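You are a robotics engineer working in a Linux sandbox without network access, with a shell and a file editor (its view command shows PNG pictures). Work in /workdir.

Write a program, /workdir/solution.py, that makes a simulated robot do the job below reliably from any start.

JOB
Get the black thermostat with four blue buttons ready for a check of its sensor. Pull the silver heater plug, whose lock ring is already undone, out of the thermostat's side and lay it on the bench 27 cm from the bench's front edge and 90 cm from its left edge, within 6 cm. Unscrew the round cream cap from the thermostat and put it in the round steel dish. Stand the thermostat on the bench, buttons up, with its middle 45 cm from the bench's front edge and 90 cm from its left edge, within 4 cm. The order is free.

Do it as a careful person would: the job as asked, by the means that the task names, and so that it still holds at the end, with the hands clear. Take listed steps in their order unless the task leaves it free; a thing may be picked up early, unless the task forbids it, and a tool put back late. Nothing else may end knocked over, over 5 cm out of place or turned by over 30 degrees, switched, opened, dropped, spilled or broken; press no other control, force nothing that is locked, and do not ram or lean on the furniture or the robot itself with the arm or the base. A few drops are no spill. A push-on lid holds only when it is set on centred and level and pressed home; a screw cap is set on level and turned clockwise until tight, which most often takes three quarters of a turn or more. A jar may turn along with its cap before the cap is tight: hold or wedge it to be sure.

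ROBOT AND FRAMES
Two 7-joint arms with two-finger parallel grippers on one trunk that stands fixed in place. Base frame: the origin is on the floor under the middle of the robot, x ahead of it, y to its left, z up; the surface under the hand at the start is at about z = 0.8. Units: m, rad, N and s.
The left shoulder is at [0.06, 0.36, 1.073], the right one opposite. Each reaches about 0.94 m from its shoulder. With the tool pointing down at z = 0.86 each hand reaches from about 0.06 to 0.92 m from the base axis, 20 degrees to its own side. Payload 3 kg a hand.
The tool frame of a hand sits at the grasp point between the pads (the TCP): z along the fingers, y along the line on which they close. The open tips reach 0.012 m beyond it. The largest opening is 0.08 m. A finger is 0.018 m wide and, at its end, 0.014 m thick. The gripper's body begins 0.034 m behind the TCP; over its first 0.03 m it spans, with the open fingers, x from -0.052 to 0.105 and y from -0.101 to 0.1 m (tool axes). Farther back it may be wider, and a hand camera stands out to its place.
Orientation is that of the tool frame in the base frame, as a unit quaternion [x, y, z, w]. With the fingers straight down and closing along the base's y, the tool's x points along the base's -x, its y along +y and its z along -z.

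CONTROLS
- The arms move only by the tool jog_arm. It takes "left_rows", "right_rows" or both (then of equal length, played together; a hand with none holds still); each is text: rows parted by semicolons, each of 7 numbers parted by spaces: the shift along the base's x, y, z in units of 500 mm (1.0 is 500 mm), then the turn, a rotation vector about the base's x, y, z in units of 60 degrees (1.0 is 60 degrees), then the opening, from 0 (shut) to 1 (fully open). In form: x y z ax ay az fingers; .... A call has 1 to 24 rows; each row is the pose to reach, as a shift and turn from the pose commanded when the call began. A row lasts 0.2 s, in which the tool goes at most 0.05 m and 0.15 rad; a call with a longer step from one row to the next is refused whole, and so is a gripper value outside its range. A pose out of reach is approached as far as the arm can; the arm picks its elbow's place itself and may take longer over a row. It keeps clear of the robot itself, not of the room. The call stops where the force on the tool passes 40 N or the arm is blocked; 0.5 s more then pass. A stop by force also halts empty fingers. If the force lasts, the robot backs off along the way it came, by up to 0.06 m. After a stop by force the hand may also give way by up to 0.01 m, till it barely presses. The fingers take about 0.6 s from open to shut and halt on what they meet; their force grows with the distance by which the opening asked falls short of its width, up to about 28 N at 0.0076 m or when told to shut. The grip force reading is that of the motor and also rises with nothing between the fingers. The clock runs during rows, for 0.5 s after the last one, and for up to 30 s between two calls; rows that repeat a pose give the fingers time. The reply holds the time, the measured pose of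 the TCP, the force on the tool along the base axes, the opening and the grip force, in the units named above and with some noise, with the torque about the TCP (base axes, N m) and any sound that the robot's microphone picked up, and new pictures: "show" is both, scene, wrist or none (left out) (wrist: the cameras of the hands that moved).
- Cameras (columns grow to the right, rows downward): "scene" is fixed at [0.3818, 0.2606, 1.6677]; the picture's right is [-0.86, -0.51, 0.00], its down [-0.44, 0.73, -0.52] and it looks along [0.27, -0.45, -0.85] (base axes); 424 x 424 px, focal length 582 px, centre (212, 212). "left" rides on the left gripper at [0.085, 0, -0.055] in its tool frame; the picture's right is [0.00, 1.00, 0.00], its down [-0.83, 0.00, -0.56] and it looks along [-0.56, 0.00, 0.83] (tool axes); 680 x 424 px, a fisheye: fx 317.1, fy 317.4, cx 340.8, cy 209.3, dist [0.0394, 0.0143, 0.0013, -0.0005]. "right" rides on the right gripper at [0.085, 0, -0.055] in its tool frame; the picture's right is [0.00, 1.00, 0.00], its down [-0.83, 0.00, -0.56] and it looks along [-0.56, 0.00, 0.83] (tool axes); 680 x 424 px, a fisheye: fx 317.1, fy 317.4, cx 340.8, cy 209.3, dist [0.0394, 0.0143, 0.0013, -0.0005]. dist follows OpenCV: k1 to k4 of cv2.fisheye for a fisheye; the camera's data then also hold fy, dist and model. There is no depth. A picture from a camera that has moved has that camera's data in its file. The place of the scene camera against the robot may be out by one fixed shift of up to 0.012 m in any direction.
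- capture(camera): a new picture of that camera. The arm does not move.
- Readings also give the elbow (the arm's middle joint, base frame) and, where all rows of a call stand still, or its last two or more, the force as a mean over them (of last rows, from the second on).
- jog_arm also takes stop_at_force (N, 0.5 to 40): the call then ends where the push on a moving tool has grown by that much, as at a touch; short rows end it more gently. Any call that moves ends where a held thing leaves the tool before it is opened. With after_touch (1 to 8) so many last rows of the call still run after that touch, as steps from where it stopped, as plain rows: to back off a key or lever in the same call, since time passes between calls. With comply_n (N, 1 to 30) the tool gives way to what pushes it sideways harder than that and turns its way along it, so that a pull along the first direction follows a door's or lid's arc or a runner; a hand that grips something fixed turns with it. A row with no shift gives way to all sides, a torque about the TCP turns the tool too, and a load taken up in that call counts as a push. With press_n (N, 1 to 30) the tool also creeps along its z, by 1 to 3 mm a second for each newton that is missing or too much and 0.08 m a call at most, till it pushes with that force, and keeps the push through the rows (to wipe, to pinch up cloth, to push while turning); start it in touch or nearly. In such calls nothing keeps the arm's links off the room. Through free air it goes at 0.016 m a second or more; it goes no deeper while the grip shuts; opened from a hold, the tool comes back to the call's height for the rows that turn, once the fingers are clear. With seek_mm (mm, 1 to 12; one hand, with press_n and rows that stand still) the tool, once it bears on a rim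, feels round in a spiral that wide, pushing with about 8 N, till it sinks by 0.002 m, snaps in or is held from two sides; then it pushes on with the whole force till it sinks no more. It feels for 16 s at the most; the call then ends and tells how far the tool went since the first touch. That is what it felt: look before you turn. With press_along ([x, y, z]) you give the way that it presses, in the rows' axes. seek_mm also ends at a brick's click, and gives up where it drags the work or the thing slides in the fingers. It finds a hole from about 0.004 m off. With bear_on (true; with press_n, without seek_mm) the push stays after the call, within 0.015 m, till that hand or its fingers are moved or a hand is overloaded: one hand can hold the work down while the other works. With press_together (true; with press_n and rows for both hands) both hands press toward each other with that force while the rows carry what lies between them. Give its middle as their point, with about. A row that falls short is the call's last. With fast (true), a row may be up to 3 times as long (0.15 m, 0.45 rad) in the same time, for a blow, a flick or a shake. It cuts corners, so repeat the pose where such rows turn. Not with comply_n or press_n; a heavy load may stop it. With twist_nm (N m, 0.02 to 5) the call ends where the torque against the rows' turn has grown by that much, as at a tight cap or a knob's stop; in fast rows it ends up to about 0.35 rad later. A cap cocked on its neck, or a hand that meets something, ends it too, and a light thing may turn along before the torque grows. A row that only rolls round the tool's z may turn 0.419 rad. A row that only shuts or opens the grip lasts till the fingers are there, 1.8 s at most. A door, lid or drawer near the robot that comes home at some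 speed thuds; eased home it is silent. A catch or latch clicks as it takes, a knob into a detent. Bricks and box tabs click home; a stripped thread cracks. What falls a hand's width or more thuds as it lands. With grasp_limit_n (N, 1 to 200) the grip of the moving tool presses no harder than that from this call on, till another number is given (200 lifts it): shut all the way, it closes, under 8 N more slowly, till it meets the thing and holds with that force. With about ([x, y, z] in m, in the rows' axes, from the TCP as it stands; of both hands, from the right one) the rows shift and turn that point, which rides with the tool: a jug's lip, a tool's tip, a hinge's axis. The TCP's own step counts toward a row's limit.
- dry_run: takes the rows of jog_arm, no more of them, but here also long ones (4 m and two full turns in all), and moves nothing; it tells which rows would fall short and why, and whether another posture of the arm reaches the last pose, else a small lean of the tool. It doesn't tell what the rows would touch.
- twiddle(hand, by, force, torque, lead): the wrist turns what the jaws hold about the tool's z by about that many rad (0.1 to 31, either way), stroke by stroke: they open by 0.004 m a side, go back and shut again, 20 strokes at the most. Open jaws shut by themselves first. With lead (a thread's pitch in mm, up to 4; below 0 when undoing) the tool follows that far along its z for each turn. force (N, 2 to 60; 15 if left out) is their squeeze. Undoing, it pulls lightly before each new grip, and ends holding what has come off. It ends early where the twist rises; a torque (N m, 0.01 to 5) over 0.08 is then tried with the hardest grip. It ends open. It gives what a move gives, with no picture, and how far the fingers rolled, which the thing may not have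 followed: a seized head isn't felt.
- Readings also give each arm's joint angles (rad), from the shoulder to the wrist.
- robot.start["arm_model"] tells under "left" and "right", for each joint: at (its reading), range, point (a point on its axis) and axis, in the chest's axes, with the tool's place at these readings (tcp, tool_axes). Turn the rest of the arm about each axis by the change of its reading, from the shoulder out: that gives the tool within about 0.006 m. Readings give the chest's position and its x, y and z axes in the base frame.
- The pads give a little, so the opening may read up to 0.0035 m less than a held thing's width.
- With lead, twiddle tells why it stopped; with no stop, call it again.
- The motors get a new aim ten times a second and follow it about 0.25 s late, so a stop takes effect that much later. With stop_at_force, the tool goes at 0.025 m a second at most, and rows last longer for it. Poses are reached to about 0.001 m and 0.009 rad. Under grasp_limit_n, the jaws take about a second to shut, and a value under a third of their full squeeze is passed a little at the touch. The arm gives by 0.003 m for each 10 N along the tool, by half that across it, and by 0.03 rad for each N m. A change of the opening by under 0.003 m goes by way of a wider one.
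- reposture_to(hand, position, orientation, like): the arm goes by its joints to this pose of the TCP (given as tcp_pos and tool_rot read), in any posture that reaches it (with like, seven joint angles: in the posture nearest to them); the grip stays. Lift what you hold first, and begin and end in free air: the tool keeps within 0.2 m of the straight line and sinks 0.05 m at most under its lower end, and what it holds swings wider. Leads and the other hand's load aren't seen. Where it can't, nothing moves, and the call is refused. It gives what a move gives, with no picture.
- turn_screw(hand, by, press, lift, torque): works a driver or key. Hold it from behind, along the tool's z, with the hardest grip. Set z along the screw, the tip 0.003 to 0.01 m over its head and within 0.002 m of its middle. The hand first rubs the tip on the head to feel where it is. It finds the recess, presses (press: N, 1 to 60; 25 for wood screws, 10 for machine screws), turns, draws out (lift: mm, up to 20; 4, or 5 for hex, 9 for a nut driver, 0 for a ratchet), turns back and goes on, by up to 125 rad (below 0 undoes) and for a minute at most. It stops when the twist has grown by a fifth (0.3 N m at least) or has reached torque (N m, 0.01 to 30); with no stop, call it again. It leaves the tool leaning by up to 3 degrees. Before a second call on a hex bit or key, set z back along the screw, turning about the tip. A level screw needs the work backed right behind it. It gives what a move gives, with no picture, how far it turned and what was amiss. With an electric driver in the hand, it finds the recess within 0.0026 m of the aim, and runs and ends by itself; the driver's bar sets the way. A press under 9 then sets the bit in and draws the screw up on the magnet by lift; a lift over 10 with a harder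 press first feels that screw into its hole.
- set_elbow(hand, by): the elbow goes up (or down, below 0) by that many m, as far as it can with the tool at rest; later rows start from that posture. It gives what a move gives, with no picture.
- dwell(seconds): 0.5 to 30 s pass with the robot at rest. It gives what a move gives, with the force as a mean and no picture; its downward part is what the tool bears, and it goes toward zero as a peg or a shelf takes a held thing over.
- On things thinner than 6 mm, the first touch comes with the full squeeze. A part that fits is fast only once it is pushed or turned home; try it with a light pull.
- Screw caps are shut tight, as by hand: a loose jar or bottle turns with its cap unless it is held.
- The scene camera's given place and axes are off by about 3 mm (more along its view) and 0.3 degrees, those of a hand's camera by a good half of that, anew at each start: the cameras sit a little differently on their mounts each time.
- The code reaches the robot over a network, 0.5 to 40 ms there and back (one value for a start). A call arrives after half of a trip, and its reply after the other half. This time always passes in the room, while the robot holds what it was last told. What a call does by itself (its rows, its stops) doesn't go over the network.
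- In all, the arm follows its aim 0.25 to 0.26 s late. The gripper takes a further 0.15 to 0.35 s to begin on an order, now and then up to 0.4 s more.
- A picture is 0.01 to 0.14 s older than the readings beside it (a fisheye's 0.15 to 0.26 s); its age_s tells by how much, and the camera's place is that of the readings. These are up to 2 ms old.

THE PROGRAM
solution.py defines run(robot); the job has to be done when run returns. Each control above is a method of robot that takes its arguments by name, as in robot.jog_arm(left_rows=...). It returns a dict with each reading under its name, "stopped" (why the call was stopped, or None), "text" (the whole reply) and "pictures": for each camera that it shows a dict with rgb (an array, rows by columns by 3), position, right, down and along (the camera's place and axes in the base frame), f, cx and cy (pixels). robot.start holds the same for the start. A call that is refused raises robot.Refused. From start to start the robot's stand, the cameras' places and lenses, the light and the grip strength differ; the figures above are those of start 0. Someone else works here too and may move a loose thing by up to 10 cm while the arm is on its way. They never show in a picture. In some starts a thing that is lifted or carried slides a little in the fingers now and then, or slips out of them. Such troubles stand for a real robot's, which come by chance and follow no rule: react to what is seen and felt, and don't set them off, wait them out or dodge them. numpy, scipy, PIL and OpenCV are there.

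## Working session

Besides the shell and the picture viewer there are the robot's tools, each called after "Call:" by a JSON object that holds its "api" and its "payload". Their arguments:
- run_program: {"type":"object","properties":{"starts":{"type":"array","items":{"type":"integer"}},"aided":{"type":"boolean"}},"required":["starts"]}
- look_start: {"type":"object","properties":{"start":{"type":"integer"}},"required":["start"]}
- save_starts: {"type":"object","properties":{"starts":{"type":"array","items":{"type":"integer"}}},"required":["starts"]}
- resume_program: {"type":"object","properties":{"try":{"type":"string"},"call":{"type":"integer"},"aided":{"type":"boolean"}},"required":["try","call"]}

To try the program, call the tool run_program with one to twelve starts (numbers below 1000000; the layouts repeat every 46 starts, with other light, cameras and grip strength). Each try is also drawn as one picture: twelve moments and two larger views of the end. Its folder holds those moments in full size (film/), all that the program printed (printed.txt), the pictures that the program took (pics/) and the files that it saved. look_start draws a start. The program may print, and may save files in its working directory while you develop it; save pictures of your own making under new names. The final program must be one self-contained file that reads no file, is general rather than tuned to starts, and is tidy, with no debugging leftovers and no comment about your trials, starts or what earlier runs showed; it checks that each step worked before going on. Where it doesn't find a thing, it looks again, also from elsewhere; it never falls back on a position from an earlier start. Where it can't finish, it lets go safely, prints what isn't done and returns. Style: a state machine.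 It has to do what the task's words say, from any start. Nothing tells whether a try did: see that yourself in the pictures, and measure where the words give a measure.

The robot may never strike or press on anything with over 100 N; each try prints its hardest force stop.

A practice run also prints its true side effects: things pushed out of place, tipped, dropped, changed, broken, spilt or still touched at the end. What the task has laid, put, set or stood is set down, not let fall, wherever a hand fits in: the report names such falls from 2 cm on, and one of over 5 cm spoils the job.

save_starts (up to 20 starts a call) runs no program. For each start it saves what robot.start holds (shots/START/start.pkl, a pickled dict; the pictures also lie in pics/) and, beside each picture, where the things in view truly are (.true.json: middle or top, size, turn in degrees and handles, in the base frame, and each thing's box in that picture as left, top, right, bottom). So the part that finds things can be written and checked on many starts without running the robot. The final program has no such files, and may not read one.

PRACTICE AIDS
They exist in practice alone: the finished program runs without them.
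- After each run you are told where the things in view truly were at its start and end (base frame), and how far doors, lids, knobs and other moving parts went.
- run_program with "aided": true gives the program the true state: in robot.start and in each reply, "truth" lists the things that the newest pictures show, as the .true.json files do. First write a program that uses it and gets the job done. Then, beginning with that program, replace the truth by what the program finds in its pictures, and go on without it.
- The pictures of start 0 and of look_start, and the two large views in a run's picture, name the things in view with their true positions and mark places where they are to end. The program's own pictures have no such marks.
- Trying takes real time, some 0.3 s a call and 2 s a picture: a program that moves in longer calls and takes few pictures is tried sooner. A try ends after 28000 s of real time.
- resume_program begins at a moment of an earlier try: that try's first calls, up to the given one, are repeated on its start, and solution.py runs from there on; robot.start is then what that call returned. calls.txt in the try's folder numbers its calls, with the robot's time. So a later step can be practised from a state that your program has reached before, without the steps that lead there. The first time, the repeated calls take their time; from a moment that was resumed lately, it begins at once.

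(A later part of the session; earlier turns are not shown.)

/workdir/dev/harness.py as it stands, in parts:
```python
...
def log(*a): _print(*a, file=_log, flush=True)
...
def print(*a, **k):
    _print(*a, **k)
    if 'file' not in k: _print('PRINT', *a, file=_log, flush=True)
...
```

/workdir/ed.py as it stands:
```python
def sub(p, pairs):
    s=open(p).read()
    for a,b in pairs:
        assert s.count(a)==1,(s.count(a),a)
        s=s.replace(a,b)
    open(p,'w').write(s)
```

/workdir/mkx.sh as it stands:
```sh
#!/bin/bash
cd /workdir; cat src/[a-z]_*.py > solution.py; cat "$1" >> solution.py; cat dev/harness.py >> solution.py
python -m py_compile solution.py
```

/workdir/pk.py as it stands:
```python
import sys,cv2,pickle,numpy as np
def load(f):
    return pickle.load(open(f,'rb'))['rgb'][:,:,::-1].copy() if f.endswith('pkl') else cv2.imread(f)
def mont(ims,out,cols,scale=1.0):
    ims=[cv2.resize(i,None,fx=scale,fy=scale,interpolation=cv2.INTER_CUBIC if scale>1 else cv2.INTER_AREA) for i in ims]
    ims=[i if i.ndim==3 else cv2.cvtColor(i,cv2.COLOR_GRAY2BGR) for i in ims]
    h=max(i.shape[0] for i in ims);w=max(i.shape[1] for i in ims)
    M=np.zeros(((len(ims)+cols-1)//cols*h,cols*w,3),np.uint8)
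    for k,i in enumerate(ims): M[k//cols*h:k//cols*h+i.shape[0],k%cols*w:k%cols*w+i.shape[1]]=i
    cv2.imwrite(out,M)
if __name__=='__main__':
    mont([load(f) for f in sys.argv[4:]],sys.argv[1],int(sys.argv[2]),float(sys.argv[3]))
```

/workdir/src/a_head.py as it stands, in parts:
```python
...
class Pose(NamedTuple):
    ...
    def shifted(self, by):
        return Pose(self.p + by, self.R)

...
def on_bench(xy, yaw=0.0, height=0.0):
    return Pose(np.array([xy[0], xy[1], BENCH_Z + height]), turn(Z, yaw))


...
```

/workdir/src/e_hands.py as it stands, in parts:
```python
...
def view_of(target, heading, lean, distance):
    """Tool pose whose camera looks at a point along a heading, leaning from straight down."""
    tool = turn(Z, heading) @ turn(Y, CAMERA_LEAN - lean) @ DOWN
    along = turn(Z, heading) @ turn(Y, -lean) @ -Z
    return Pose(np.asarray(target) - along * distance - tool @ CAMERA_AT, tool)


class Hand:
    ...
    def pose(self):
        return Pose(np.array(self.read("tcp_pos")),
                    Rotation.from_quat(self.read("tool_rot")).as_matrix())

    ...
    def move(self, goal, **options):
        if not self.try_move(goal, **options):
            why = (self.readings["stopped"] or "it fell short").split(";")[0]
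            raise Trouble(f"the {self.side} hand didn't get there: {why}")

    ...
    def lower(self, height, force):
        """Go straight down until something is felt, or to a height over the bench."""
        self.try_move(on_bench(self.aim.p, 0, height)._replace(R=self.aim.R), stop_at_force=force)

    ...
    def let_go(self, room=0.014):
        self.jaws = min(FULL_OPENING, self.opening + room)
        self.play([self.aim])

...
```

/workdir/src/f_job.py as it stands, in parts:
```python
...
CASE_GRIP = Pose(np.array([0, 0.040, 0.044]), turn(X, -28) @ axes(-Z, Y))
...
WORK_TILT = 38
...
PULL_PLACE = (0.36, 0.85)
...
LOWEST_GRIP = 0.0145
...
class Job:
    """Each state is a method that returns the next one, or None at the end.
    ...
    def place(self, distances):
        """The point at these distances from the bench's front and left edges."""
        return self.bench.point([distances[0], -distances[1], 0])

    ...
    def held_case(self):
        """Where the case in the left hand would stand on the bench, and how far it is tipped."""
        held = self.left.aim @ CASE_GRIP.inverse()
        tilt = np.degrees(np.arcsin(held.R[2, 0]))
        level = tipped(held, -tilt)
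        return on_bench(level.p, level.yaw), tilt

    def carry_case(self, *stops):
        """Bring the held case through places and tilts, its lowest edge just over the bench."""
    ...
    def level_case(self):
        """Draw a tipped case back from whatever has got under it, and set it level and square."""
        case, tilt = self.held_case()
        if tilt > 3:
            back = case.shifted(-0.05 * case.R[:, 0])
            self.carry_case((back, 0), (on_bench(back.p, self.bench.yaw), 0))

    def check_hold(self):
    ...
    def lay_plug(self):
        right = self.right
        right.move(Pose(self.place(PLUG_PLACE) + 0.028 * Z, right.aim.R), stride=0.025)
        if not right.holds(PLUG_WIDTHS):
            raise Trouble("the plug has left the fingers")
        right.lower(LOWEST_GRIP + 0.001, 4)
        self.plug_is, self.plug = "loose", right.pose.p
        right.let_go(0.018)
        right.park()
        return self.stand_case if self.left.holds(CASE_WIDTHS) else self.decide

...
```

Call:
{"api": "resume_program", "payload": {"try": "050_start101", "call": 121, "aided": true}}

```text
start 101: the program ran to its end; ended at 192 s after 0 calls; force stops 0; side effects: thermostat is still touched; heater plug is still touched; picture: runs/053_start101/film.png
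truly, at the start (base frame, m): heater plug middle [0.714, -0.013, 0.832], turned 104.0 degrees; sensor housing middle [0.762, 0.051, 0.829], slid to 0.0 (shut 0.0, open 0.0); thermostat middle [0.72, 0.05, 0.828], turned -90.0 degrees; nut middle [0.508, 0.236, 0.818], turned -40.0 degrees; nut middle [0.472, 0.242, 0.818], turned -90.0 degrees; nut middle [0.498, 0.268, 0.818], turned -70.0 degrees; steel parts dish middle [0.49, 0.25, 0.821], turned -90.0 degrees; fan lock ring middle [0.665, -0.225, 0.808], turned to 360.0 degrees (shut 0.0, open 360.0); fan plug middle [0.666, -0.236, 0.807], turned 11.0 degrees; heater lead middle [0.695, 0.122, 0.805]; heater lock ring middle [0.714, -0.002, 0.832], turned to 360.0 degrees (shut 0.0, open 360.0); sensor cap middle [0.775, 0.051, 0.829], turned -90.0 degrees; fan lead middle [0.782, -0.432, 0.802]
truly, at the end (base frame, m): heater plug middle [0.634, 0.0, 0.812], turned 121.0 degrees; sensor housing middle [0.761, 0.046, 0.829], slid to 0.0 (shut 0.0, open 0.0); thermostat middle [0.719, 0.046, 0.828], turned -91.0 degrees; work bench top [0.75, 0.05, 0.8], turned -90.0 degrees; heater lock ring middle [0.642, 0.007, 0.813], turned to 357.4 degrees (shut 0.0, open 360.0); output socket middle [0.713, -0.003, 0.832], slid to 0.0 (shut 0.0, open 0.0); heater lead middle [0.667, 0.145, 0.804]; supply lead middle [0.778, -0.01, 0.807]; capacitor middle [0.85, 0.265, 0.807], turned -60.0 degrees; terminal block middle [0.87, 0.295, 0.805], turned -78.0 degrees; nut middle [0.507, 0.237, 0.818], turned -38.0 degrees; room thermometer middle [0.921, -0.121, 0.829], turned -102.0 degrees; steel parts dish middle [0.489, 0.25, 0.821], turned -88.0 degrees; nut middle [0.471, 0.242, 0.818], turned -88.0 degrees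; sensor cap middle [0.462, 0.276, 0.822], turned -65.0 degrees; warming plate middle [0.765, 0.41, 0.808], turned -90.0 degrees
truly, parts that move: sensor housing slides from 0 (shut) to 0 (open) mm: 0 at the start, 0 to 0 on the way, 0 at the end; fan lock ring turns from 0 (shut) to 360 (open) degrees: 360 at the start, 360 to 360 on the way, 360 at the end; heater lock ring turns from 0 (shut) to 360 (open) degrees: 360 at the start, 357.4 to 360 on the way, 357.4 at the end; output socket slides from 0 (shut) to 0 (open) mm: 0 at the start, 0 to 0 on the way, 0 at the end
time: 192.0
left_tcp_pos: [0.7198, 0.0852, 0.8441]
left_tool_rot: [0.689, 0.684, -0.173, 0.167]
left_force: [1.1, 0.2, -0.9]
left_moment: [-0.02, 0.01, 0.0]
left_opening: 0.0693
left_grasp_force: 27.8
left_joint angles: [-0.415, 1.038, 0.894, 1.627, -0.414, 0.679, -1.131]
left_elbow: [0.3595, 0.4183, 1.19]
right_tcp_pos: [0.6297, -0.0034, 0.8141]
right_tool_rot: [-0.336, 0.933, 0.044, 0.124]
right_force: [1.3, 0.4, 1.7]
right_moment: [0.03, 0.03, 0.0]
right_opening: 0.0099
right_grasp_force: 28.0
right_joint angles: [0.955, 0.717, -0.386, 1.876, 0.688, 0.398, -0.616]
right_elbow: [0.2406, -0.1606, 1.2603]
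right joints allow a turn about the tool's z of: [2.967, -4.189]
chest position: [0.0, -0.0001, 1.0731]
chest axes: [[1.0, 0.0, 0.0], [0.0, 1.0, 0.0], [0.0, 0.0, 1.0]]
```

```bash
cd /workdir && python - <<'E'
import glob,pickle
for d in sorted(glob.glob('runs/04[68]_*')+glob.glob('runs/051_*')):
    out=[]
    for f in sorted(glob.glob(d+'/p*_left.pkl')+glob.glob(d+'/p*_scene.pkl')):
        p=pickle.load(open(f,'rb'))
        for t in p['truth']:
            if t['name']=='thermostat' and 'thermostat' in p['fresh']:
                s=(tuple(t['centre']),t['yaw'],t['tilt'])
                if not out or out[-1]!=s: out.append(s)
    os=[l.split('o=')[1].split(',')[0] for l in open(d+'/log.txt') if 'pull_plug r' in l][:1]
    print(d[5:],out,os)
E
grep -B1 -A14 "unscrew/rock_off r" runs/051_start102/log.txt | tail -16 | cut -c1-170;  grep "bring_case" -A1 runs/051_start102/log.txt | cut -c1-170
```

```text
046_start23 [((0.77, 0.05, 0.828), -90.0, 0), ((0.77, 0.052, 0.828), -90.0, 0), ((0.86, 0.003, 0.828), -70.0, 0)] ['0.0692']
046_start24 [((0.72, 0.05, 0.828), -90.0, 0), ((0.72, 0.048, 0.828), -90.0, 0), ((0.81, -0.002, 0.828), -70.0, 0)] ['0.0691']
046_start25 [((0.67, 0.05, 0.828), -90.0, 0), ((0.671, 0.046, 0.828), -90.0, 0), ((0.761, -0.004, 0.828), -70.0, 0)] ['0.0695']
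046_start26 [((0.72, 0.0, 0.828), -90.0, 0), ((0.722, -0.003, 0.828), -90.0, 0), ((0.811, -0.051, 0.828), -70.0, 0)] ['0.0689']
046_start27 [((0.72, 0.1, 0.828), -90.0, 0), ((0.719, 0.095, 0.828), -90.0, 0), ((0.811, 0.045, 0.828), -70.0, 0)] ['0.0689']
046_start28 [((0.77, 0.05, 0.828), -90.0, 0), ((0.773, 0.035, 0.828), -117.0, 0), ((0.77, 0.044, 0.828), -90.0, 0), ((0.771, 0.03, 0.828), -102.0, 0), ((0.86, -0.007, 0.828), -70.0, 0)] ['0.0691']
046_start29 [((0.72, 0.05, 0.828), -90.0, 0), ((0.72, 0.046, 0.828), -90.0, 0), ((0.811, -0.006, 0.828), -70.0, 0)] ['0.069']
046_start9 [((0.72, 0.05, 0.828), -90.0, 0), ((0.721, 0.047, 0.828), -90.0, 0), ((0.811, -0.004, 0.828), -70.0, 0)] ['0.0692']
048_start28 [((0.77, 0.05, 0.828), -90.0, 0), ((0.769, 0.042, 0.828), -91.0, 0), ((0.86, -0.006, 0.828), -70.0, 0)] ['0.0688']
048_start30 [((0.67, 0.05, 0.828), -90.0, 0), ((0.627, 0.062, 0.828), -86.0, 0), ((0.666, 0.045, 0.83), -91.0, 3), ((0.758, -0.006, 0.83), -70.0, 2)] ['0.0696']
048_start31 [((0.72, 0.0, 0.828), -90.0, 0), ((0.721, -0.004, 0.828), -90.0, 0), ((0.811, -0.053, 0.828), -70.0, 0)] ['0.069']
048_start32 [((0.72, 0.1, 0.828), -90.0, 0), ((0.717, 0.105, 0.828), -90.0, 0), ((0.808, 0.048, 0.828), -70.0, 0)] ['0.0691']
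048_start33 [((0.77, 0.05, 0.828), -90.0, 0), ((0.77, 0.048, 0.828), -90.0, 0), ((0.86, 0.0, 0.828), -70.0, 0)] ['0.0691']
048_start34 [((0.72, 0.05, 0.828), -90.0, 0), ((0.722, 0.049, 0.828), -90.0, 0), ((0.81, -0.001, 0.828), -70.0, 0)] ['0.0691']
048_start35 [((0.72, 0.0, 0.828), -90.0, 0), ((0.718, 0.001, 0.828), -90.0, 0), ((0.808, -0.049, 0.828), -70.0, 0)] ['0.0691']
048_start36 [((0.72, 0.1, 0.828), -90.0, 0), ((0.629, 0.032, 0.828), -159.0, 0), ((0.716, 0.098, 0.828), -90.0, 0), ((0.806, 0.047, 0.828), -70.0, 0)] ['0.069']
051_start101 [((0.72, 0.05, 0.828), -90.0, 0), ((0.628, 0.065, 0.828), -86.0, 0), ((0.718, 0.045, 0.828), -91.0, 0), ((0.809, -0.005, 0.828), -70.0, 0)] ['0.0692']
051_start102 [((0.67, 0.05, 0.828), -90.0, 0), ((0.666, 0.043, 0.83), -91.0, 3), ((0.76, -0.006, 0.83), -70.0, 2)] ['0.0699']
      TRUE 107.5 sensor cap [0.653, -0.006, 0.883] 49.0 52
  .68 107.5 unscrew/rock_off r p=[0.6523, -0.0059, 0.8823] F=[1.73, -0.09, -0.89] o=0.0691,0.0455
      TRUE 108.6 sensor cap [0.664, -0.036, 0.909] 49.0 52
  .69 108.6 unscrew r p=[0.6633, -0.0352, 0.9078] F=[-0.6, 0.5, -1.1] o=0.0691,0.0455
      TRUE 111.2 sensor cap [0.623, -0.132, 0.91] 18.0 2
  .70 111.2 unscrew r p=[0.6227, -0.1324, 0.9096] F=[-0.5, 0.0, -0.4] o=0.0691,0.0456
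      TRUE 112.3 sensor cap [0.551, -0.122, 0.839] 18.0 2
  .71 112.3 unscrew r p=[0.5509, -0.1221, 0.8379] F=[-0.5, 0.5, -0.4] o=0.0691,0.0456
  .72 113.4 bring_case/level_case/carry_case l p=[0.6685, 0.0626, 0.8561] F=[0.3, -0.65, 6.29] o=0.0691,0.0456
  .73 114.6 bring_case/level_case/carry_case l p=[0.6684, 0.0626, 0.8561] F=[1.02, -0.66, 3.3] o=0.0691,0.0456
  .74 115.7 bring_case/level_case/carry_case l p=[0.6677, 0.063, 0.8562] F=[0.67, -0.13, 0.24] o=0.0691,0.0456
      TRUE 121.1 heater plug [0.62, -0.001, 0.837] -82.0 89
      TRUE 121.1 thermostat [0.626, 0.061, 0.831] -90.0 2
  .75 121.1 bring_case/level_case/carry_case l p=[0.6255, 0.103, 0.8458] F=[-1.6, 0.7, 1.5] o=0.0691,0.0456
  .76 121.9 bring_case/level_case/carry_case l p=[0.6255, 0.1032, 0.846] F=[-0.36, 0.05, 0.85] o=0.0691,0.0456
      TRUE 123.6 heater plug [0.662, -0.018, 0.837] -88.0 89
  .72 113.4 bring_case/level_case/carry_case l p=[0.6685, 0.0626, 0.8561] F=[0.3, -0.65, 6.29] o=0.0691,0.0456
  .73 114.6 bring_case/level_case/carry_case l p=[0.6684, 0.0626, 0.8561] F=[1.02, -0.66, 3.3] o=0.0691,0.0456
  .74 115.7 bring_case/level_case/carry_case l p=[0.6677, 0.063, 0.8562] F=[0.67, -0.13, 0.24] o=0.0691,0.0456
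      TRUE 121.1 heater plug [0.62, -0.001, 0.837] -82.0 89
--
  .75 121.1 bring_case/level_case/carry_case l p=[0.6255, 0.103, 0.8458] F=[-1.6, 0.7, 1.5] o=0.0691,0.0456
  .76 121.9 bring_case/level_case/carry_case l p=[0.6255, 0.1032, 0.846] F=[-0.36, 0.05, 0.85] o=0.0691,0.0456
      TRUE 123.6 heater plug [0.662, -0.018, 0.837] -88.0 89
--
  .77 123.6 bring_case/carry_case l p=[0.6677, 0.0859, 0.8461] F=[-1.2, 0.5, 0.6] o=0.0691,0.0456
   STOP 78 124.7 bring_case/clear/set_case_down stopped in row 1 (left hand): the force on the tool changed by as much as was asked; the commanded pose now li
  .78 124.7 bring_case/clear/set_case_down l p=[0.6676, 0.0863, 0.8455] F=[0.1, -0.4, 0.6] o=0.0691,0.0456
      TRUE 125.8 heater plug [0.659, -0.019, 0.834] -4.0 90
  .79 125.8 bring_case/clear/set_case_down l p=[0.6676, 0.0862, 0.8457] F=[-0.34, -0.29, 0.31] o=0.0799,0.0456
  .80 127.0 bring_case/clear l p=[0.6672, 0.1386, 0.9406] F=[-0.7, -1.4, 0.5] o=0.0799,0.0456
  .81 127.9 bring_case/clear l p=[0.667, 0.1397, 0.9888] F=[0.4, 0.1, 0.0] o=0.0799,0.0456
  .82 132.0 bring_case/clear l p=[0.4512, 0.5792, 1.1196] F=[-0.5, 0.2, -0.3] o=0.0799,0.0454
      TRUE 132.7 sensor cap [0.553, -0.121, 0.868] 18.0 2
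```

```bash
cd /workdir && ls runs/051_start102/*.pkl | xargs -n1 basename | tr '\n' ' '; python pk.py v/a.png 2 1.0 runs/051_start102/p0*unscrew_right.pkl runs/051_start102/p10[68]*left.pkl runs/051_start102/p110*left.pkl runs/051_start102/p103*scene.pkl
```

```text
p003_survey_left.pkl p005_survey_left.pkl p007_survey_left.pkl p008_grip_case_scene.pkl p012_grip_case_left.pkl p014_grip_case_left.pkl p016_grip_case_left.pkl p025_unscrew_right.pkl p027_unscrew_right.pkl p086_put_cap_right.pkl p089_put_cap_right.pkl p100_check_cap_right.pkl p103_grip_case_scene.pkl p106_grip_case_left.pkl p108_grip_case_left.pkl p110_grip_case_left.pkl p140_check_plug_right.pkl p143_check_plug_right.pkl p146_check_case_scene.pkl 
```

View /workdir/v/a.png

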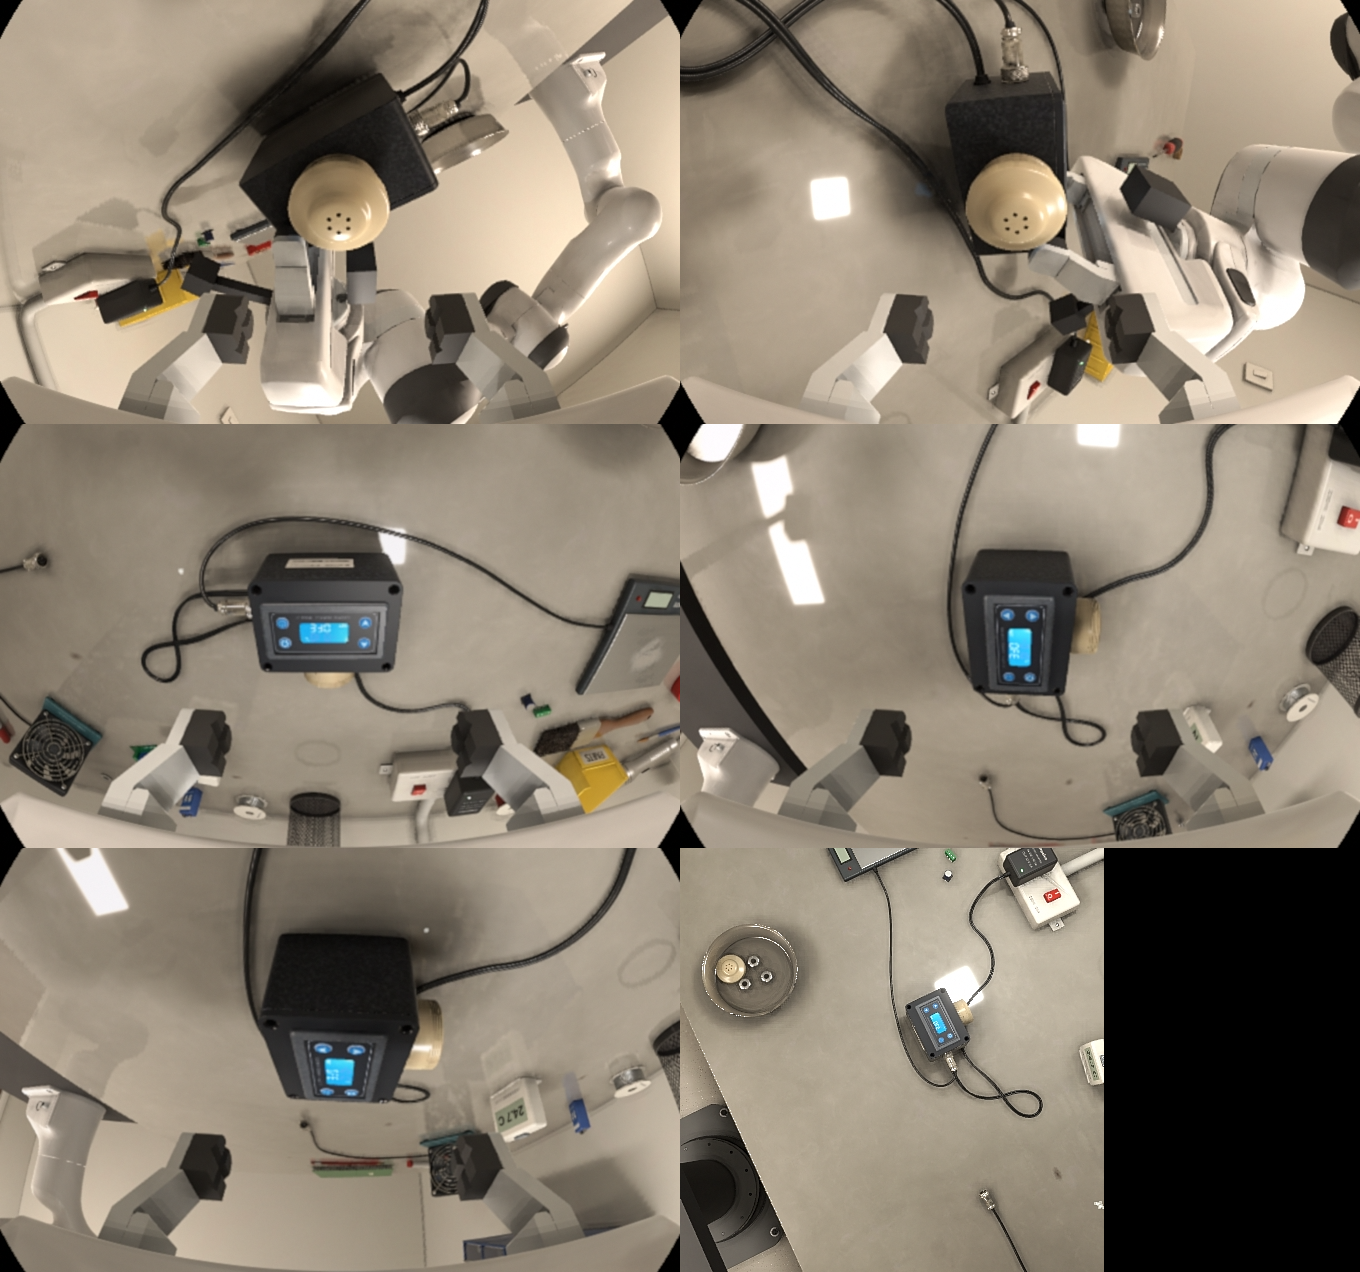

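```bash
cd /workdir && cat dev/x7.py; cat > dev/x8.py <<'E'
def run(robot):
    j = Job(robot); j.bench = on_bench((0.31, 0.90), 0); L = j.left
    j.case_width = L.opening
    def snap(tag):
        r = robot.capture(camera="scene"); cv2.imwrite(f"s_{tag}.png", r["pictures"]["scene"]["rgb"][:, :, ::-1])
        r = robot.capture(camera="right"); cv2.imwrite(f"r_{tag}.png", r["pictures"]["right"]["rgb"][:, :, ::-1])
        t = robot.truth["thermostat"]
        print(tag, t["centre"], t["yaw"], t["tilt"], L.pose.p, L.force)
    j.right.move(view_of(on_bench((0.64, 0.02)).p, 130, 62, 0.22))
    snap("0")
    case, tilt = j.held_case()
    back = case.shifted(-0.05 * case.R[:, 0])
    j.carry_case((back, tilt)); snap("1")
    j.carry_case((back, 0)); snap("2")
    j.carry_case((on_bench(back.p, -35), 0)); snap("3")
    j.carry_case((on_bench(back.p, 0), 0)); snap("4")
    j.carry_case((on_bench(j.place(PULL_PLACE), 0), 0)); snap("5")
E
./mkx.sh dev/x8.py; grep find_bench runs/051_start102/log.txt
```

```text
def run(robot):
    job = Job(robot); h = job.left
    def rep(tag):
        t = robot.truth['thermostat']; held = h.pose @ CASE_GRIP.inverse()
        print(tag, 'o', h.opening, 'F', np.round(h.force, 1), 'dz', round(1000 * (h.pose.p - h.aim.p)[2], 1), 'case in grip', np.round(1000 * held.inverse().point(t['centre']) - [0, 0, 28]), t['tilt'], round(np.degrees(np.arcsin(held.R[2, 0]))))
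    play = h.play
    def chunks(poses):
        for k in range(0, len(poses), 2):
            play(poses[k:k + 2]); rep(k)
        return True
    h.play = chunks
    job.dish = np.array([0.48, 0.3, 0.8]); job.case_width = h.opening
    job.carry_case((on_bench(WORK_PLACE, WORK_YAW), WORK_TILT))
   find_bench p007_survey_left [0.308 0.896 0.8  ] 0.0 err 
```

Call:
{"api": "resume_program", "payload": {"try": "051_start102", "call": 71, "aided": true}}

```text
start 102: the program ran to its end; ended at 133 s after 24 calls; force stops 0; side effects: thermostat is still touched; sensor cap is still touched; picture: runs/054_start102/film.png
truly, at the start (base frame, m): heater plug middle [0.664, -0.013, 0.832], turned 104.0 degrees; sensor housing middle [0.712, 0.051, 0.829], slid to 0.0 (shut 0.0, open 0.0); thermostat middle [0.67, 0.05, 0.828], turned -90.0 degrees; fan lock ring middle [0.615, -0.225, 0.808], turned to 360.0 degrees (shut 0.0, open 360.0); fan plug middle [0.616, -0.236, 0.807], turned 11.0 degrees; heater lead middle [0.645, 0.122, 0.805]; capacitor middle [0.8, 0.265, 0.807], turned -60.0 degrees; warming plate middle [0.715, 0.41, 0.808], turned -90.0 degrees; nut middle [0.458, 0.236, 0.818], turned -40.0 degrees; heater lock ring middle [0.664, -0.002, 0.832], turned to 360.0 degrees (shut 0.0, open 360.0); terminal block middle [0.82, 0.295, 0.805], turned -78.0 degrees; nut middle [0.448, 0.268, 0.818], turned -70.0 degrees; sensor cap middle [0.725, 0.051, 0.829], turned -90.0 degrees; fan lead middle [0.732, -0.432, 0.802]; steel parts dish middle [0.44, 0.25, 0.821], turned -90.0 degrees; nut middle [0.422, 0.242, 0.818], turned -90.0 degrees
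truly, at the end (base frame, m): heater plug middle [0.663, -0.015, 0.837], turned -84.0 degrees; sensor housing middle [0.711, 0.049, 0.832], slid to 0.0 (shut 0.0, open 0.0); thermostat middle [0.669, 0.048, 0.831], turned -90.0 degrees; work bench top [0.7, 0.05, 0.8], turned -90.0 degrees; sensor cap middle [0.7, -0.05, 0.898], turned 103.0 degrees; heater lead middle [0.644, 0.121, 0.806]; heater lock ring middle [0.663, -0.004, 0.837], turned to 360.0 degrees (shut 0.0, open 360.0); supply lead middle [0.724, -0.009, 0.807]; unit button middle [0.865, -0.12, 0.858], slid to -0.0 (shut 0.0, open 0.002); room thermometer middle [0.871, -0.121, 0.829], turned -102.0 degrees; fan lock ring middle [0.615, -0.225, 0.808], turned to 360.0 degrees (shut 0.0, open 360.0); capacitor middle [0.8, 0.265, 0.807], turned -60.0 degrees; fan plug middle [0.616, -0.236, 0.807], turned 11.0 degrees; terminal block middle [0.82, 0.295, 0.805], turned -78.0 degrees; nut middle [0.458, 0.236, 0.818], turned -40.0 degrees; socket switch middle [0.927, 0.15, 0.835], turned to 12.0 degrees (shut -12.0, open 12.0)
truly, parts that move: sensor housing slides from 0 (shut) to 0 (open) mm: 0 at the start, 0 to 0 on the way, 0 at the end; fan lock ring turns from 0 (shut) to 360 (open) degrees: 360 at the start, 360 to 360 on the way, 360 at the end; heater lock ring turns from 0 (shut) to 360 (open) degrees: 360 at the start, 360 to 360 on the way, 360 at the end; unit button slides from 0 (shut) to 2 (open) mm: -0 at the start, -0 to -0 on the way, -0 at the end; socket switch turns from -12 (shut) to 12 (open) degrees: 12 at the start, 12 to 12 on the way, 12 at the end
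0 [0.634, 0.038, 0.844] -158.0 38 [0.6685 0.0625 0.8561] [-0.8 -0.9  9.4]
1 [0.615, 0.084, 0.846] -158.0 38 [0.6493 0.109  0.8582] [ 0.   0.5 -2.5]
2 [0.625, 0.061, 0.832] -158.0 1 [0.6629 0.077  0.8473] [-1.   2.2  3.5]
3 [0.626, 0.06, 0.831] -125.0 1 [0.6499 0.0945 0.8465] [-1.3 -0.6  3.6]
4 [0.625, 0.06, 0.831] -90.0 2 [0.625  0.1017 0.8457] [-0.2 -1.6  3.7]
5 [0.669, 0.048, 0.831] -90.0 2 [0.6692 0.0895 0.8459] [-0.3  0.1 -2.7]
```

```bash
cd /workdir && python - <<'E'
import cv2
from pk import mont
d='runs/054_start102/'
ims=[cv2.imread(d+f'r_{k}.png')[:, 60:620] for k in range(6)]
mont(ims,'v/a.png',3,1.0)
E
```

```text
(no output)
```

View /workdir/v/a.png

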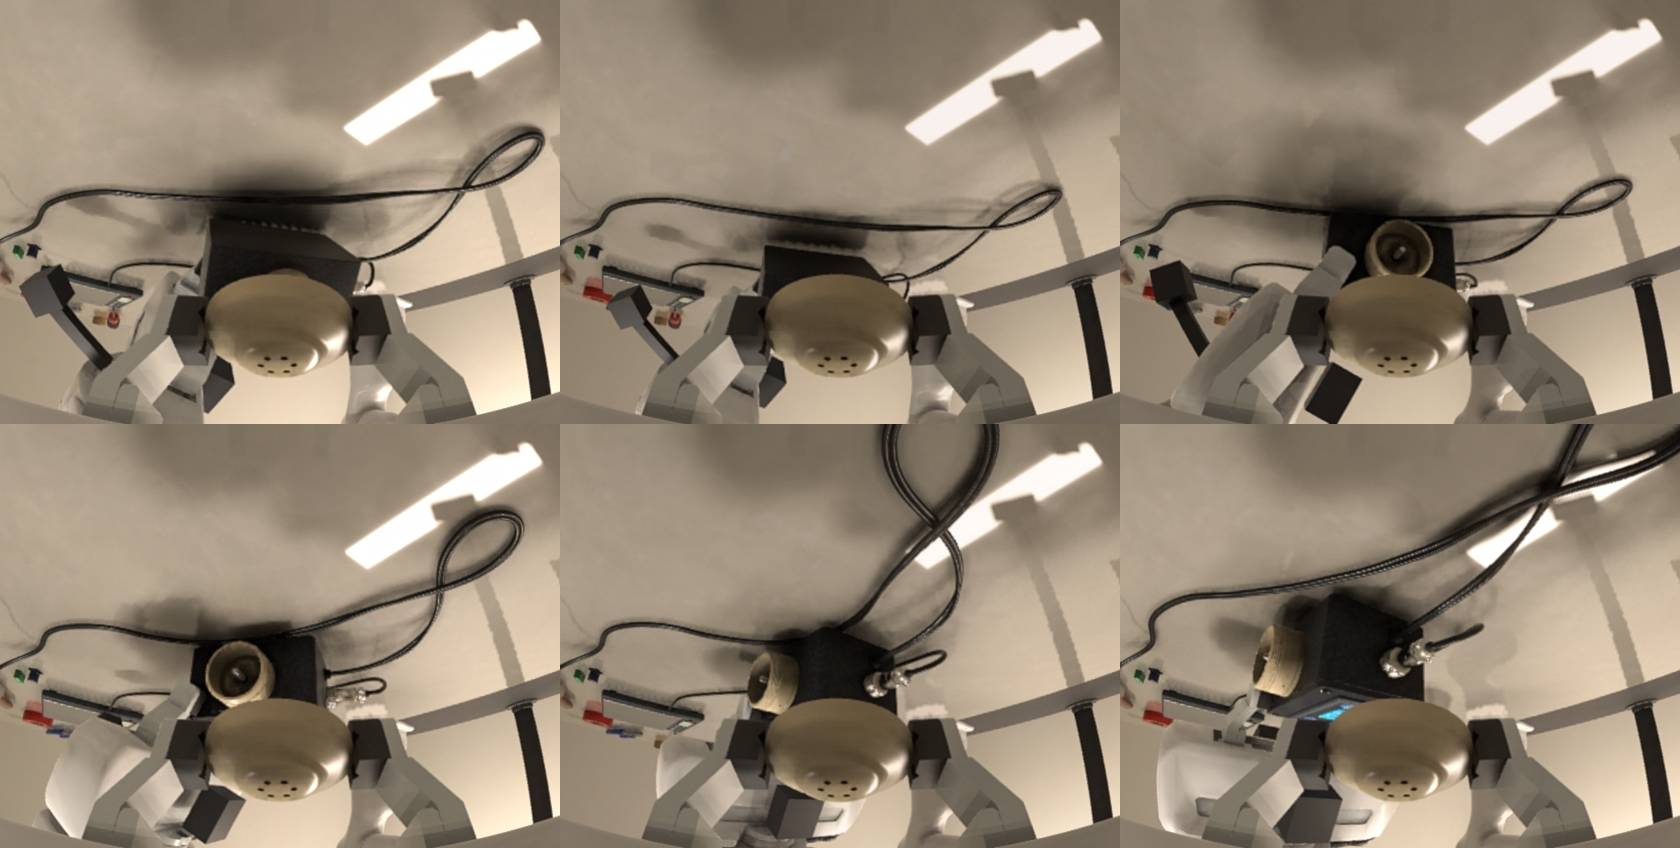

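```bash
cd /workdir && cat > dev/x8.py <<'E'
def run(robot):
    j = Job(robot); j.bench = on_bench((0.31, 0.90), 0); L = j.left
    j.case_width = L.opening
    def snap(tag):
        r = robot.capture(camera="right"); cv2.imwrite(f"r_{tag}.png", r["pictures"]["right"]["rgb"][:, :, ::-1])
        t = robot.truth["thermostat"]
        print(tag, t["centre"], t["yaw"], t["tilt"], L.pose.p, L.force)
    j.right.move(view_of(on_bench((0.64, 0.02)).p, 130, 62, 0.25))
    snap("0")
    case, tilt = j.held_case()
    j.carry_case((case, 20)); snap("1")
    back = on_bench(j.place(PULL_PLACE) - 0.03 * X, 0)
    j.carry_case((back, 20)); snap("2")
    j.carry_case((back, 0)); snap("3")
    j.carry_case((on_bench(j.place(PULL_PLACE), 0), 0)); snap("4")
    L.lower(CASE_GRIP.p[2] - 0.002, 5); L.let_go(); snap("5")
E
./mkx.sh dev/x8.py; cat > show6.py <<'E'
import cv2,sys,glob
from pk import mont
d=sorted(glob.glob('runs/'+sys.argv[1]+'*'))[-1]
ims=[cv2.imread(f)[:330, 60:620] for f in sorted(glob.glob(d+'/r_*.png'))]
mont(ims,'v/a.png',3,0.9)
E
```

```text
(no output)
```

Call:
{"api": "resume_program", "payload": {"try": "051_start102", "call": 71, "aided": true}}

```text
start 102: the program ran to its end; ended at 129 s after 16 calls; force stops 0; side effects: sensor cap is still touched; picture: runs/055_start102/film.png
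truly, at the start (base frame, m): heater plug middle [0.664, -0.013, 0.832], turned 104.0 degrees; sensor housing middle [0.712, 0.051, 0.829], slid to 0.0 (shut 0.0, open 0.0); thermostat middle [0.67, 0.05, 0.828], turned -90.0 degrees; fan lock ring middle [0.615, -0.225, 0.808], turned to 360.0 degrees (shut 0.0, open 360.0); fan plug middle [0.616, -0.236, 0.807], turned 11.0 degrees; heater lead middle [0.645, 0.122, 0.805]; capacitor middle [0.8, 0.265, 0.807], turned -60.0 degrees; warming plate middle [0.715, 0.41, 0.808], turned -90.0 degrees; nut middle [0.458, 0.236, 0.818], turned -40.0 degrees; heater lock ring middle [0.664, -0.002, 0.832], turned to 360.0 degrees (shut 0.0, open 360.0); terminal block middle [0.82, 0.295, 0.805], turned -78.0 degrees; nut middle [0.448, 0.268, 0.818], turned -70.0 degrees; sensor cap middle [0.725, 0.051, 0.829], turned -90.0 degrees; fan lead middle [0.732, -0.432, 0.802]; steel parts dish middle [0.44, 0.25, 0.821], turned -90.0 degrees; nut middle [0.422, 0.242, 0.818], turned -90.0 degrees
truly, at the end (base frame, m): heater plug middle [0.664, -0.014, 0.832], turned 90.0 degrees; sensor housing middle [0.712, 0.05, 0.829], slid to 0.0 (shut 0.0, open 0.0); thermostat middle [0.67, 0.049, 0.828], turned -90.0 degrees; work bench top [0.7, 0.05, 0.8], turned -90.0 degrees; sensor cap middle [0.718, -0.071, 0.911], turned 106.0 degrees; heater lead middle [0.643, 0.122, 0.805]; heater lock ring middle [0.664, -0.003, 0.832], turned to 360.0 degrees (shut 0.0, open 360.0); supply lead middle [0.723, -0.009, 0.807]; room thermometer middle [0.871, -0.121, 0.829], turned -102.0 degrees; fan lock ring middle [0.615, -0.225, 0.808], turned to 360.0 degrees (shut 0.0, open 360.0); fan plug middle [0.616, -0.236, 0.807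], turned 11.0 degrees; capacitor middle [0.8, 0.265, 0.807], turned -60.0 degrees; terminal block middle [0.82, 0.295, 0.805], turned -78.0 degrees; nut middle [0.458, 0.236, 0.818], turned -40.0 degrees; socket switch middle [0.927, 0.15, 0.835], turned to 12.0 degrees (shut -12.0, open 12.0); power adapter middle [0.913, 0.21, 0.843], turned -90.0 degrees
truly, parts that move: sensor housing slides from 0 (shut) to 0 (open) mm: 0 at the start, 0 to 0 on the way, 0 at the end; fan lock ring turns from 0 (shut) to 360 (open) degrees: 360 at the start, 360 to 360 on the way, 360 at the end; heater lock ring turns from 0 (shut) to 360 (open) degrees: 360 at the start, 360 to 360 on the way, 360 at the end; output socket slides from 0 (shut) to 0 (open) mm: 0 at the start, 0 to 0 on the way, 0 at the end; unit button slides from 0 (shut) to 2 (open) mm: -0 at the start, -0 to -0 on the way, -0 at the end; socket switch turns from -12 (shut) to 12 (open) degrees: 12 at the start, 12 to 12 on the way, 12 at the end
0 [0.634, 0.038, 0.844] -158.0 38 [0.6685 0.0625 0.8561] [-0.7 -1.  10. ]
1 [0.639, 0.026, 0.84] -158.0 20 [0.6752 0.0463 0.855 ] [ 0.7 -0.4 -2.9]
2 [0.629, 0.048, 0.84] -90.0 20 [0.6233 0.0899 0.8551] [ 0.3 -0.1 -1.7]
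3 [0.64, 0.048, 0.83] -90.0 1 [0.6401 0.0898 0.8457] [ 0.4 -0.1 -2.2]
4 [0.67, 0.049, 0.83] -90.0 1 [0.6702 0.0904 0.8454] [-0.8 -0.1 -3.2]
5 [0.67, 0.049, 0.828] -90.0 0 [0.6704 0.09   0.8451] [-0.32  0.02 -0.68]
```

```bash
cd /workdir && python show6.py 055
```

```text
(no output)
```

View /workdir/v/a.png

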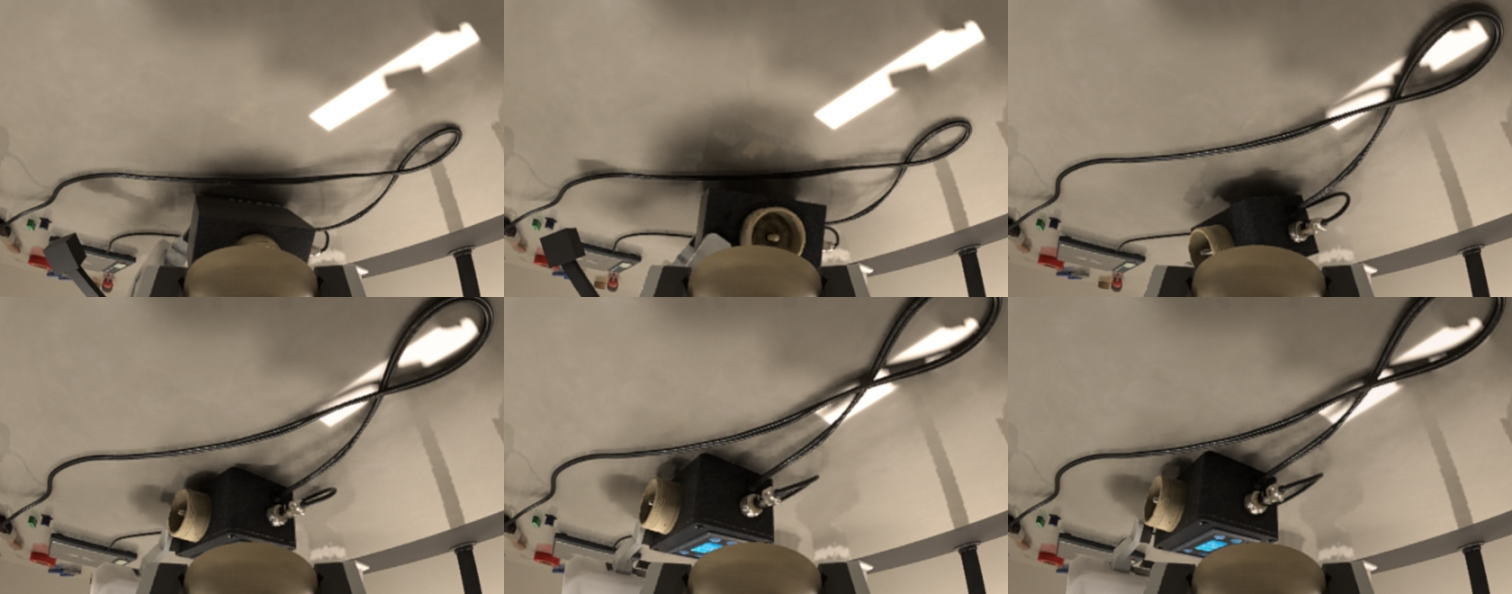

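```bash
cd /workdir && python - <<'E'
from ed import sub
sub('src/f_job.py',[
('''        """Draw a tipped case back from whatever has got under it, and set it level and square."""
        case, tilt = self.held_case()
        if tilt > 3:
            back = case.shifted(-0.05 * case.R[:, 0])
            self.carry_case((back, 0), (on_bench(back.p, self.bench.yaw), 0))
''','''        """Turn a tipped case square, which swings its lead out from under it, and set it level."""
        case, tilt = self.held_case()
        if tilt > 3:
            self.carry_case((case, WORK_TILT / 2), (on_bench(case.p, self.bench.yaw), 0))
'''),
("right.lower(LOWEST_GRIP + 0.001, 4)","right.lower(LOWEST_GRIP + 0.002, 4)"),
])
E
grep -E "put_cap|TRUE.*(dish|cap)|PRINT" runs/048_start32/log.txt | tail -62 | cut -c1-150; echo;  grep -E "put_cap|TRUE.*(dish|cap)|PRINT" runs/051_start101/log.txt | tail -32 | cut -c1-150
```

```text
      TRUE 136.1 sensor cap [0.461, 0.333, 0.851] -100.0 30
  .86 136.1 put_cap r p=[0.468, 0.3268, 0.8444] F=[0.5, 0.0, 0.2] o=0.0801,0.0448
  .87 137.3 put_cap/set_cap_down r p=[0.468, 0.3268, 0.8444] F=[-0.1, -0.01, -0.23] o=0.0801,0.0454
      TRUE 138.4 sensor cap [0.461, 0.333, 0.836] -100.0 30
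  .88 138.4 put_cap/set_cap_down r p=[0.468, 0.3266, 0.8295] F=[0.5, 0.2, -0.3] o=0.0801,0.0454
      TRUE 139.6 sensor cap [0.456, 0.328, 0.836] -100.0 30
  .89 139.6 put_cap/set_cap_down r p=[0.468, 0.3265, 0.8297] F=[0.16, 0.01, 0.08] o=0.0801,0.0592
      TRUE 140.3 sensor cap [0.455, 0.329, 0.858] -100.0 30
  .90 140.3 put_cap/set_cap_down r p=[0.4667, 0.3272, 0.8512] F=[-0.3, 0.7, 0.5] o=0.0801,0.0592
      TRUE 142.2 sensor cap [0.46, 0.334, 0.858] -100.0 30
  .91 142.2 put_cap/set_cap_down r p=[0.4668, 0.3271, 0.8511] F=[0.2, -0.03, 0.06] o=0.0801,0.0455
PRINT put_cap: the cap clings to a finger
      TRUE 143.7 sensor cap [0.46, 0.333, 0.875] -100.0 30
  .93 143.7 put_cap/look_into_dish r p=[0.4665, 0.3268, 0.8685] F=[0.8, -0.3, -1.4] o=0.0801,0.0455
      TRUE 145.4 sensor cap [0.525, 0.271, 0.88] -100.0 30
  .95 145.4 put_cap/look_into_dish r p=[0.5321, 0.2644, 0.8734] F=[0.15, -0.18, -0.16] o=0.0801,0.0455
   find_dish p096_put_cap_right [0.485 0.305 0.8  ]  err [-5.  3.]
      TRUE 147.4 sensor cap [0.456, 0.337, 0.873] -104.0 29
  .98 147.4 put_cap r p=[0.462, 0.3298, 0.8669] F=[-0.05, 0.19, -0.13] o=0.0801,0.0455
   find_dish p099_put_cap_right [0.485 0.308 0.8  ]  err [-5.  6.]
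      TRUE 148.4 sensor cap [0.456, 0.34, 0.848] -104.0 29
  .100 148.4 put_cap r p=[0.4625, 0.3323, 0.8425] F=[-0.1, 0.0, -0.2] o=0.0801,0.0455
      TRUE 149.3 sensor cap [0.458, 0.341, 0.852] -104.0 29
  .101 149.3 put_cap r p=[0.4639, 0.3335, 0.8455] F=[0.9, -0.5, 0.4] o=0.0801,0.0455
  .102 150.1 put_cap/set_cap_down r p=[0.4638, 0.3334, 0.8454] F=[0.03, -0.01, -0.1] o=0.0801,0.0455
      TRUE 151.2 sensor cap [0.458, 0.341, 0.84] -104.0 30
  .103 151.2 put_cap/set_cap_down r p=[0.4642, 0.3335, 0.8336] F=[-0.2, -1.3, 3.6] o=0.0801,0.0455
      TRUE 152.2 sensor cap [0.453, 0.337, 0.838] -104.0 29
      TRUE 152.2 steel parts dish [0.486, 0.307, 0.821] -99.0 0
  .104 152.2 put_cap/set_cap_down r p=[0.4644, 0.3336, 0.8322] F=[-0.19, -1.8, 2.57] o=0.0801,0.0591
      TRUE 157.5 steel parts dish [0.483, 0.311, 0.821] -106.0 0
  .105 157.5 put_cap/set_cap_down r p=[0.4638, 0.3341, 0.8309] F=[-0.2, 1.1, -0.4] o=0.0801,0.0595
      TRUE 158.3 sensor cap [0.452, 0.337, 0.86] -104.0 29
  .106 158.3 put_cap/set_cap_down r p=[0.4639, 0.3341, 0.8544] F=[-0.1, 0.6, 0.1] o=0.0801,0.0595
      TRUE 160.3 sensor cap [0.458, 0.341, 0.86] -104.0 29
  .107 160.3 put_cap/set_cap_down r p=[0.464, 0.3341, 0.8541] F=[0.03, 0.16, -0.18] o=0.0801,0.0451
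PRINT put_cap: the cap clings to a finger
      TRUE 161.9 sensor cap [0.458, 0.342, 0.879] -104.0 29
  .109 161.9 put_cap/look_into_dish r p=[0.4641, 0.3344, 0.8725] F=[-0.2, 0.3, 0.2] o=0.0801,0.0451
      TRUE 163.6 sensor cap [0.516, 0.276, 0.884] -100.0 28
  .111 163.6 put_cap/look_into_dish r p=[0.5243, 0.2685, 0.8769] F=[-0.25, -0.51, -0.46] o=0.0801,0.0451
   find_dish p112_put_cap_right [0.4775 0.3155 0.8   ]  err [-6.  5.]
      TRUE 165.6 sensor cap [0.455, 0.356, 0.879] -115.0 28
  .114 165.6 put_cap r p=[0.4607, 0.3465, 0.8717] F=[-0.2, 0.69, -0.07] o=0.0801,0.0451
   find_dish p115_put_cap_right [0.479  0.3185 0.8   ]  err [-4.  8.]
      TRUE 166.8 sensor cap [0.457, 0.359, 0.854] -115.0 28
  .116 166.8 put_cap r p=[0.463, 0.3494, 0.847] F=[-0.4, -0.7, 0.1] o=0.0801,0.0451
  .117 167.7 put_cap r p=[0.4623, 0.3464, 0.845] F=[0.7, 0.2, 0.2] o=0.0801,0.0451
  .118 168.4 put_cap/set_cap_down r p=[0.4623, 0.3464, 0.8448] F=[-0.08, -0.13, -0.22] o=0.0801,0.0451
      TRUE 169.8 sensor cap [0.456, 0.356, 0.842] -117.0 33
   STOP 119 169.8 put_cap/set_cap_down stopped in row 1 (right hand): the force on the tool changed by as much as was asked; the commanded pose now l
  .119 169.8 put_cap/set_cap_down r p=[0.4621, 0.3465, 0.8346] F=[0.3, -0.8, -0.1] o=0.0801,0.0451
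      TRUE 170.9 sensor cap [0.452, 0.352, 0.841] -119.0 32
      TRUE 170.9 steel parts dish [0.48, 0.315, 0.821] -101.0 0
  .120 170.9 put_cap/set_cap_down r p=[0.4624, 0.3464, 0.8348] F=[0.74, -0.25, 0.45] o=0.0801,0.0594
      TRUE 176.3 sensor cap [0.459, 0.351, 0.822] -127.0 0
      TRUE 176.3 steel parts dish [0.477, 0.319, 0.821] -107.0 0
  .121 176.3 put_cap/set_cap_down r p=[0.4627, 0.3459, 0.829] F=[0.2, 0.4, 0.8] o=0.0801,0.0594
  .122 177.2 put_cap/set_cap_down r p=[0.4625, 0.3447, 0.8514] F=[-0.6, -0.6, 0.0] o=0.0801,0.0594
  .123 181.7 put_cap/set_cap_down r p=[0.4626, 0.3447, 0.8513] F=[-0.09, -0.03, 0.0] o=0.0801,0.0
  .124 182.6 put_cap/set_cap_down r p=[0.4626, 0.3453, 0.8796] F=[0.4, 1.1, -0.7] o=0.0801,0.0
PRINT Done: the cap is in the dish; the plug and the thermostat are at their places.

      TRUE 176.4 sensor cap [0.464, 0.276, 0.832] -70.0 28
   STOP 110 176.4 put_cap/set_cap_down stopped in row 1 (right hand): the force on the tool changed by as much as was asked; the commanded pose now l
  .110 176.4 put_cap/set_cap_down r p=[0.4643, 0.2761, 0.8301] F=[-0.8, 0.6, 0.8] o=0.0799,0.0456
      TRUE 177.6 sensor cap [0.461, 0.271, 0.832] -71.0 30
  .111 177.6 put_cap/set_cap_down r p=[0.4648, 0.2759, 0.8308] F=[0.64, 0.18, 0.78] o=0.0799,0.0593
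      TRUE 178.4 sensor cap [0.459, 0.271, 0.853] -72.0 30
  .112 178.4 put_cap/set_cap_down r p=[0.464, 0.2758, 0.8534] F=[0.0, -0.1, 0.1] o=0.0799,0.0595
      TRUE 180.4 sensor cap [0.465, 0.276, 0.851] -74.0 30
  .113 180.4 put_cap/set_cap_down r p=[0.4643, 0.276, 0.8529] F=[-0.05, -0.06, -0.18] o=0.0799,0.0458
PRINT put_cap: the cap clings to a finger
      TRUE 181.8 sensor cap [0.464, 0.276, 0.869] -74.0 30
  .115 181.8 put_cap/look_into_dish r p=[0.4637, 0.2766, 0.871] F=[-0.2, 0.4, -0.7] o=0.0799,0.0458
      TRUE 183.6 sensor cap [0.527, 0.212, 0.875] -74.0 30
  .117 183.6 put_cap/look_into_dish r p=[0.5262, 0.2122, 0.8762] F=[0.33, -0.32, 0.08] o=0.0799,0.0458
   find_dish p118_put_cap_right [0.485  0.2525 0.8   ]  err [-3.  2.]
      TRUE 185.6 sensor cap [0.464, 0.275, 0.869] -74.0 30
  .120 185.6 put_cap r p=[0.463, 0.2756, 0.8705] F=[-0.21, 0.26, -0.01] o=0.0799,0.0456
   find_dish p121_put_cap_right [0.485 0.254 0.8  ]  err [-3.  3.]
      TRUE 186.6 sensor cap [0.463, 0.277, 0.844] -74.0 30
  .122 186.6 put_cap r p=[0.4627, 0.2768, 0.8458] F=[0.3, 0.7, -0.6] o=0.0799,0.0456
  .123 187.4 put_cap/set_cap_down r p=[0.4625, 0.277, 0.846] F=[-0.17, -0.6, 0.01] o=0.0799,0.0456
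      TRUE 188.5 sensor cap [0.462, 0.278, 0.831] -73.0 27
  .124 188.5 put_cap/set_cap_down r p=[0.4616, 0.2777, 0.8327] F=[-1.8, -0.5, 3.1] o=0.0799,0.046
      TRUE 190.1 sensor cap [0.458, 0.272, 0.832] -73.0 28
  .125 190.1 put_cap/set_cap_down r p=[0.4625, 0.2776, 0.8334] F=[1.39, -0.12, 0.42] o=0.0799,0.0594
      TRUE 195.4 sensor cap [0.453, 0.279, 0.822] -58.0 0
      TRUE 195.4 steel parts dish [0.483, 0.256, 0.821] -85.0 0
  .126 195.4 put_cap/set_cap_down r p=[0.461, 0.2774, 0.8291] F=[-0.4, 0.4, 1.0] o=0.0799,0.06
  .127 196.2 put_cap/set_cap_down r p=[0.4615, 0.2773, 0.8521] F=[-0.2, -1.5, -1.2] o=0.0799,0.0597
  .128 200.5 put_cap/set_cap_down r p=[0.4612, 0.2773, 0.8533] F=[-0.05, -0.04, -0.01] o=0.0799,0.0
  .129 201.2 put_cap/set_cap_down r p=[0.46, 0.2781, 0.8806] F=[-0.3, 0.3, 0.4] o=0.0799,0.0
PRINT Done: the cap is in the dish; the plug and the thermostat are at their places.
```

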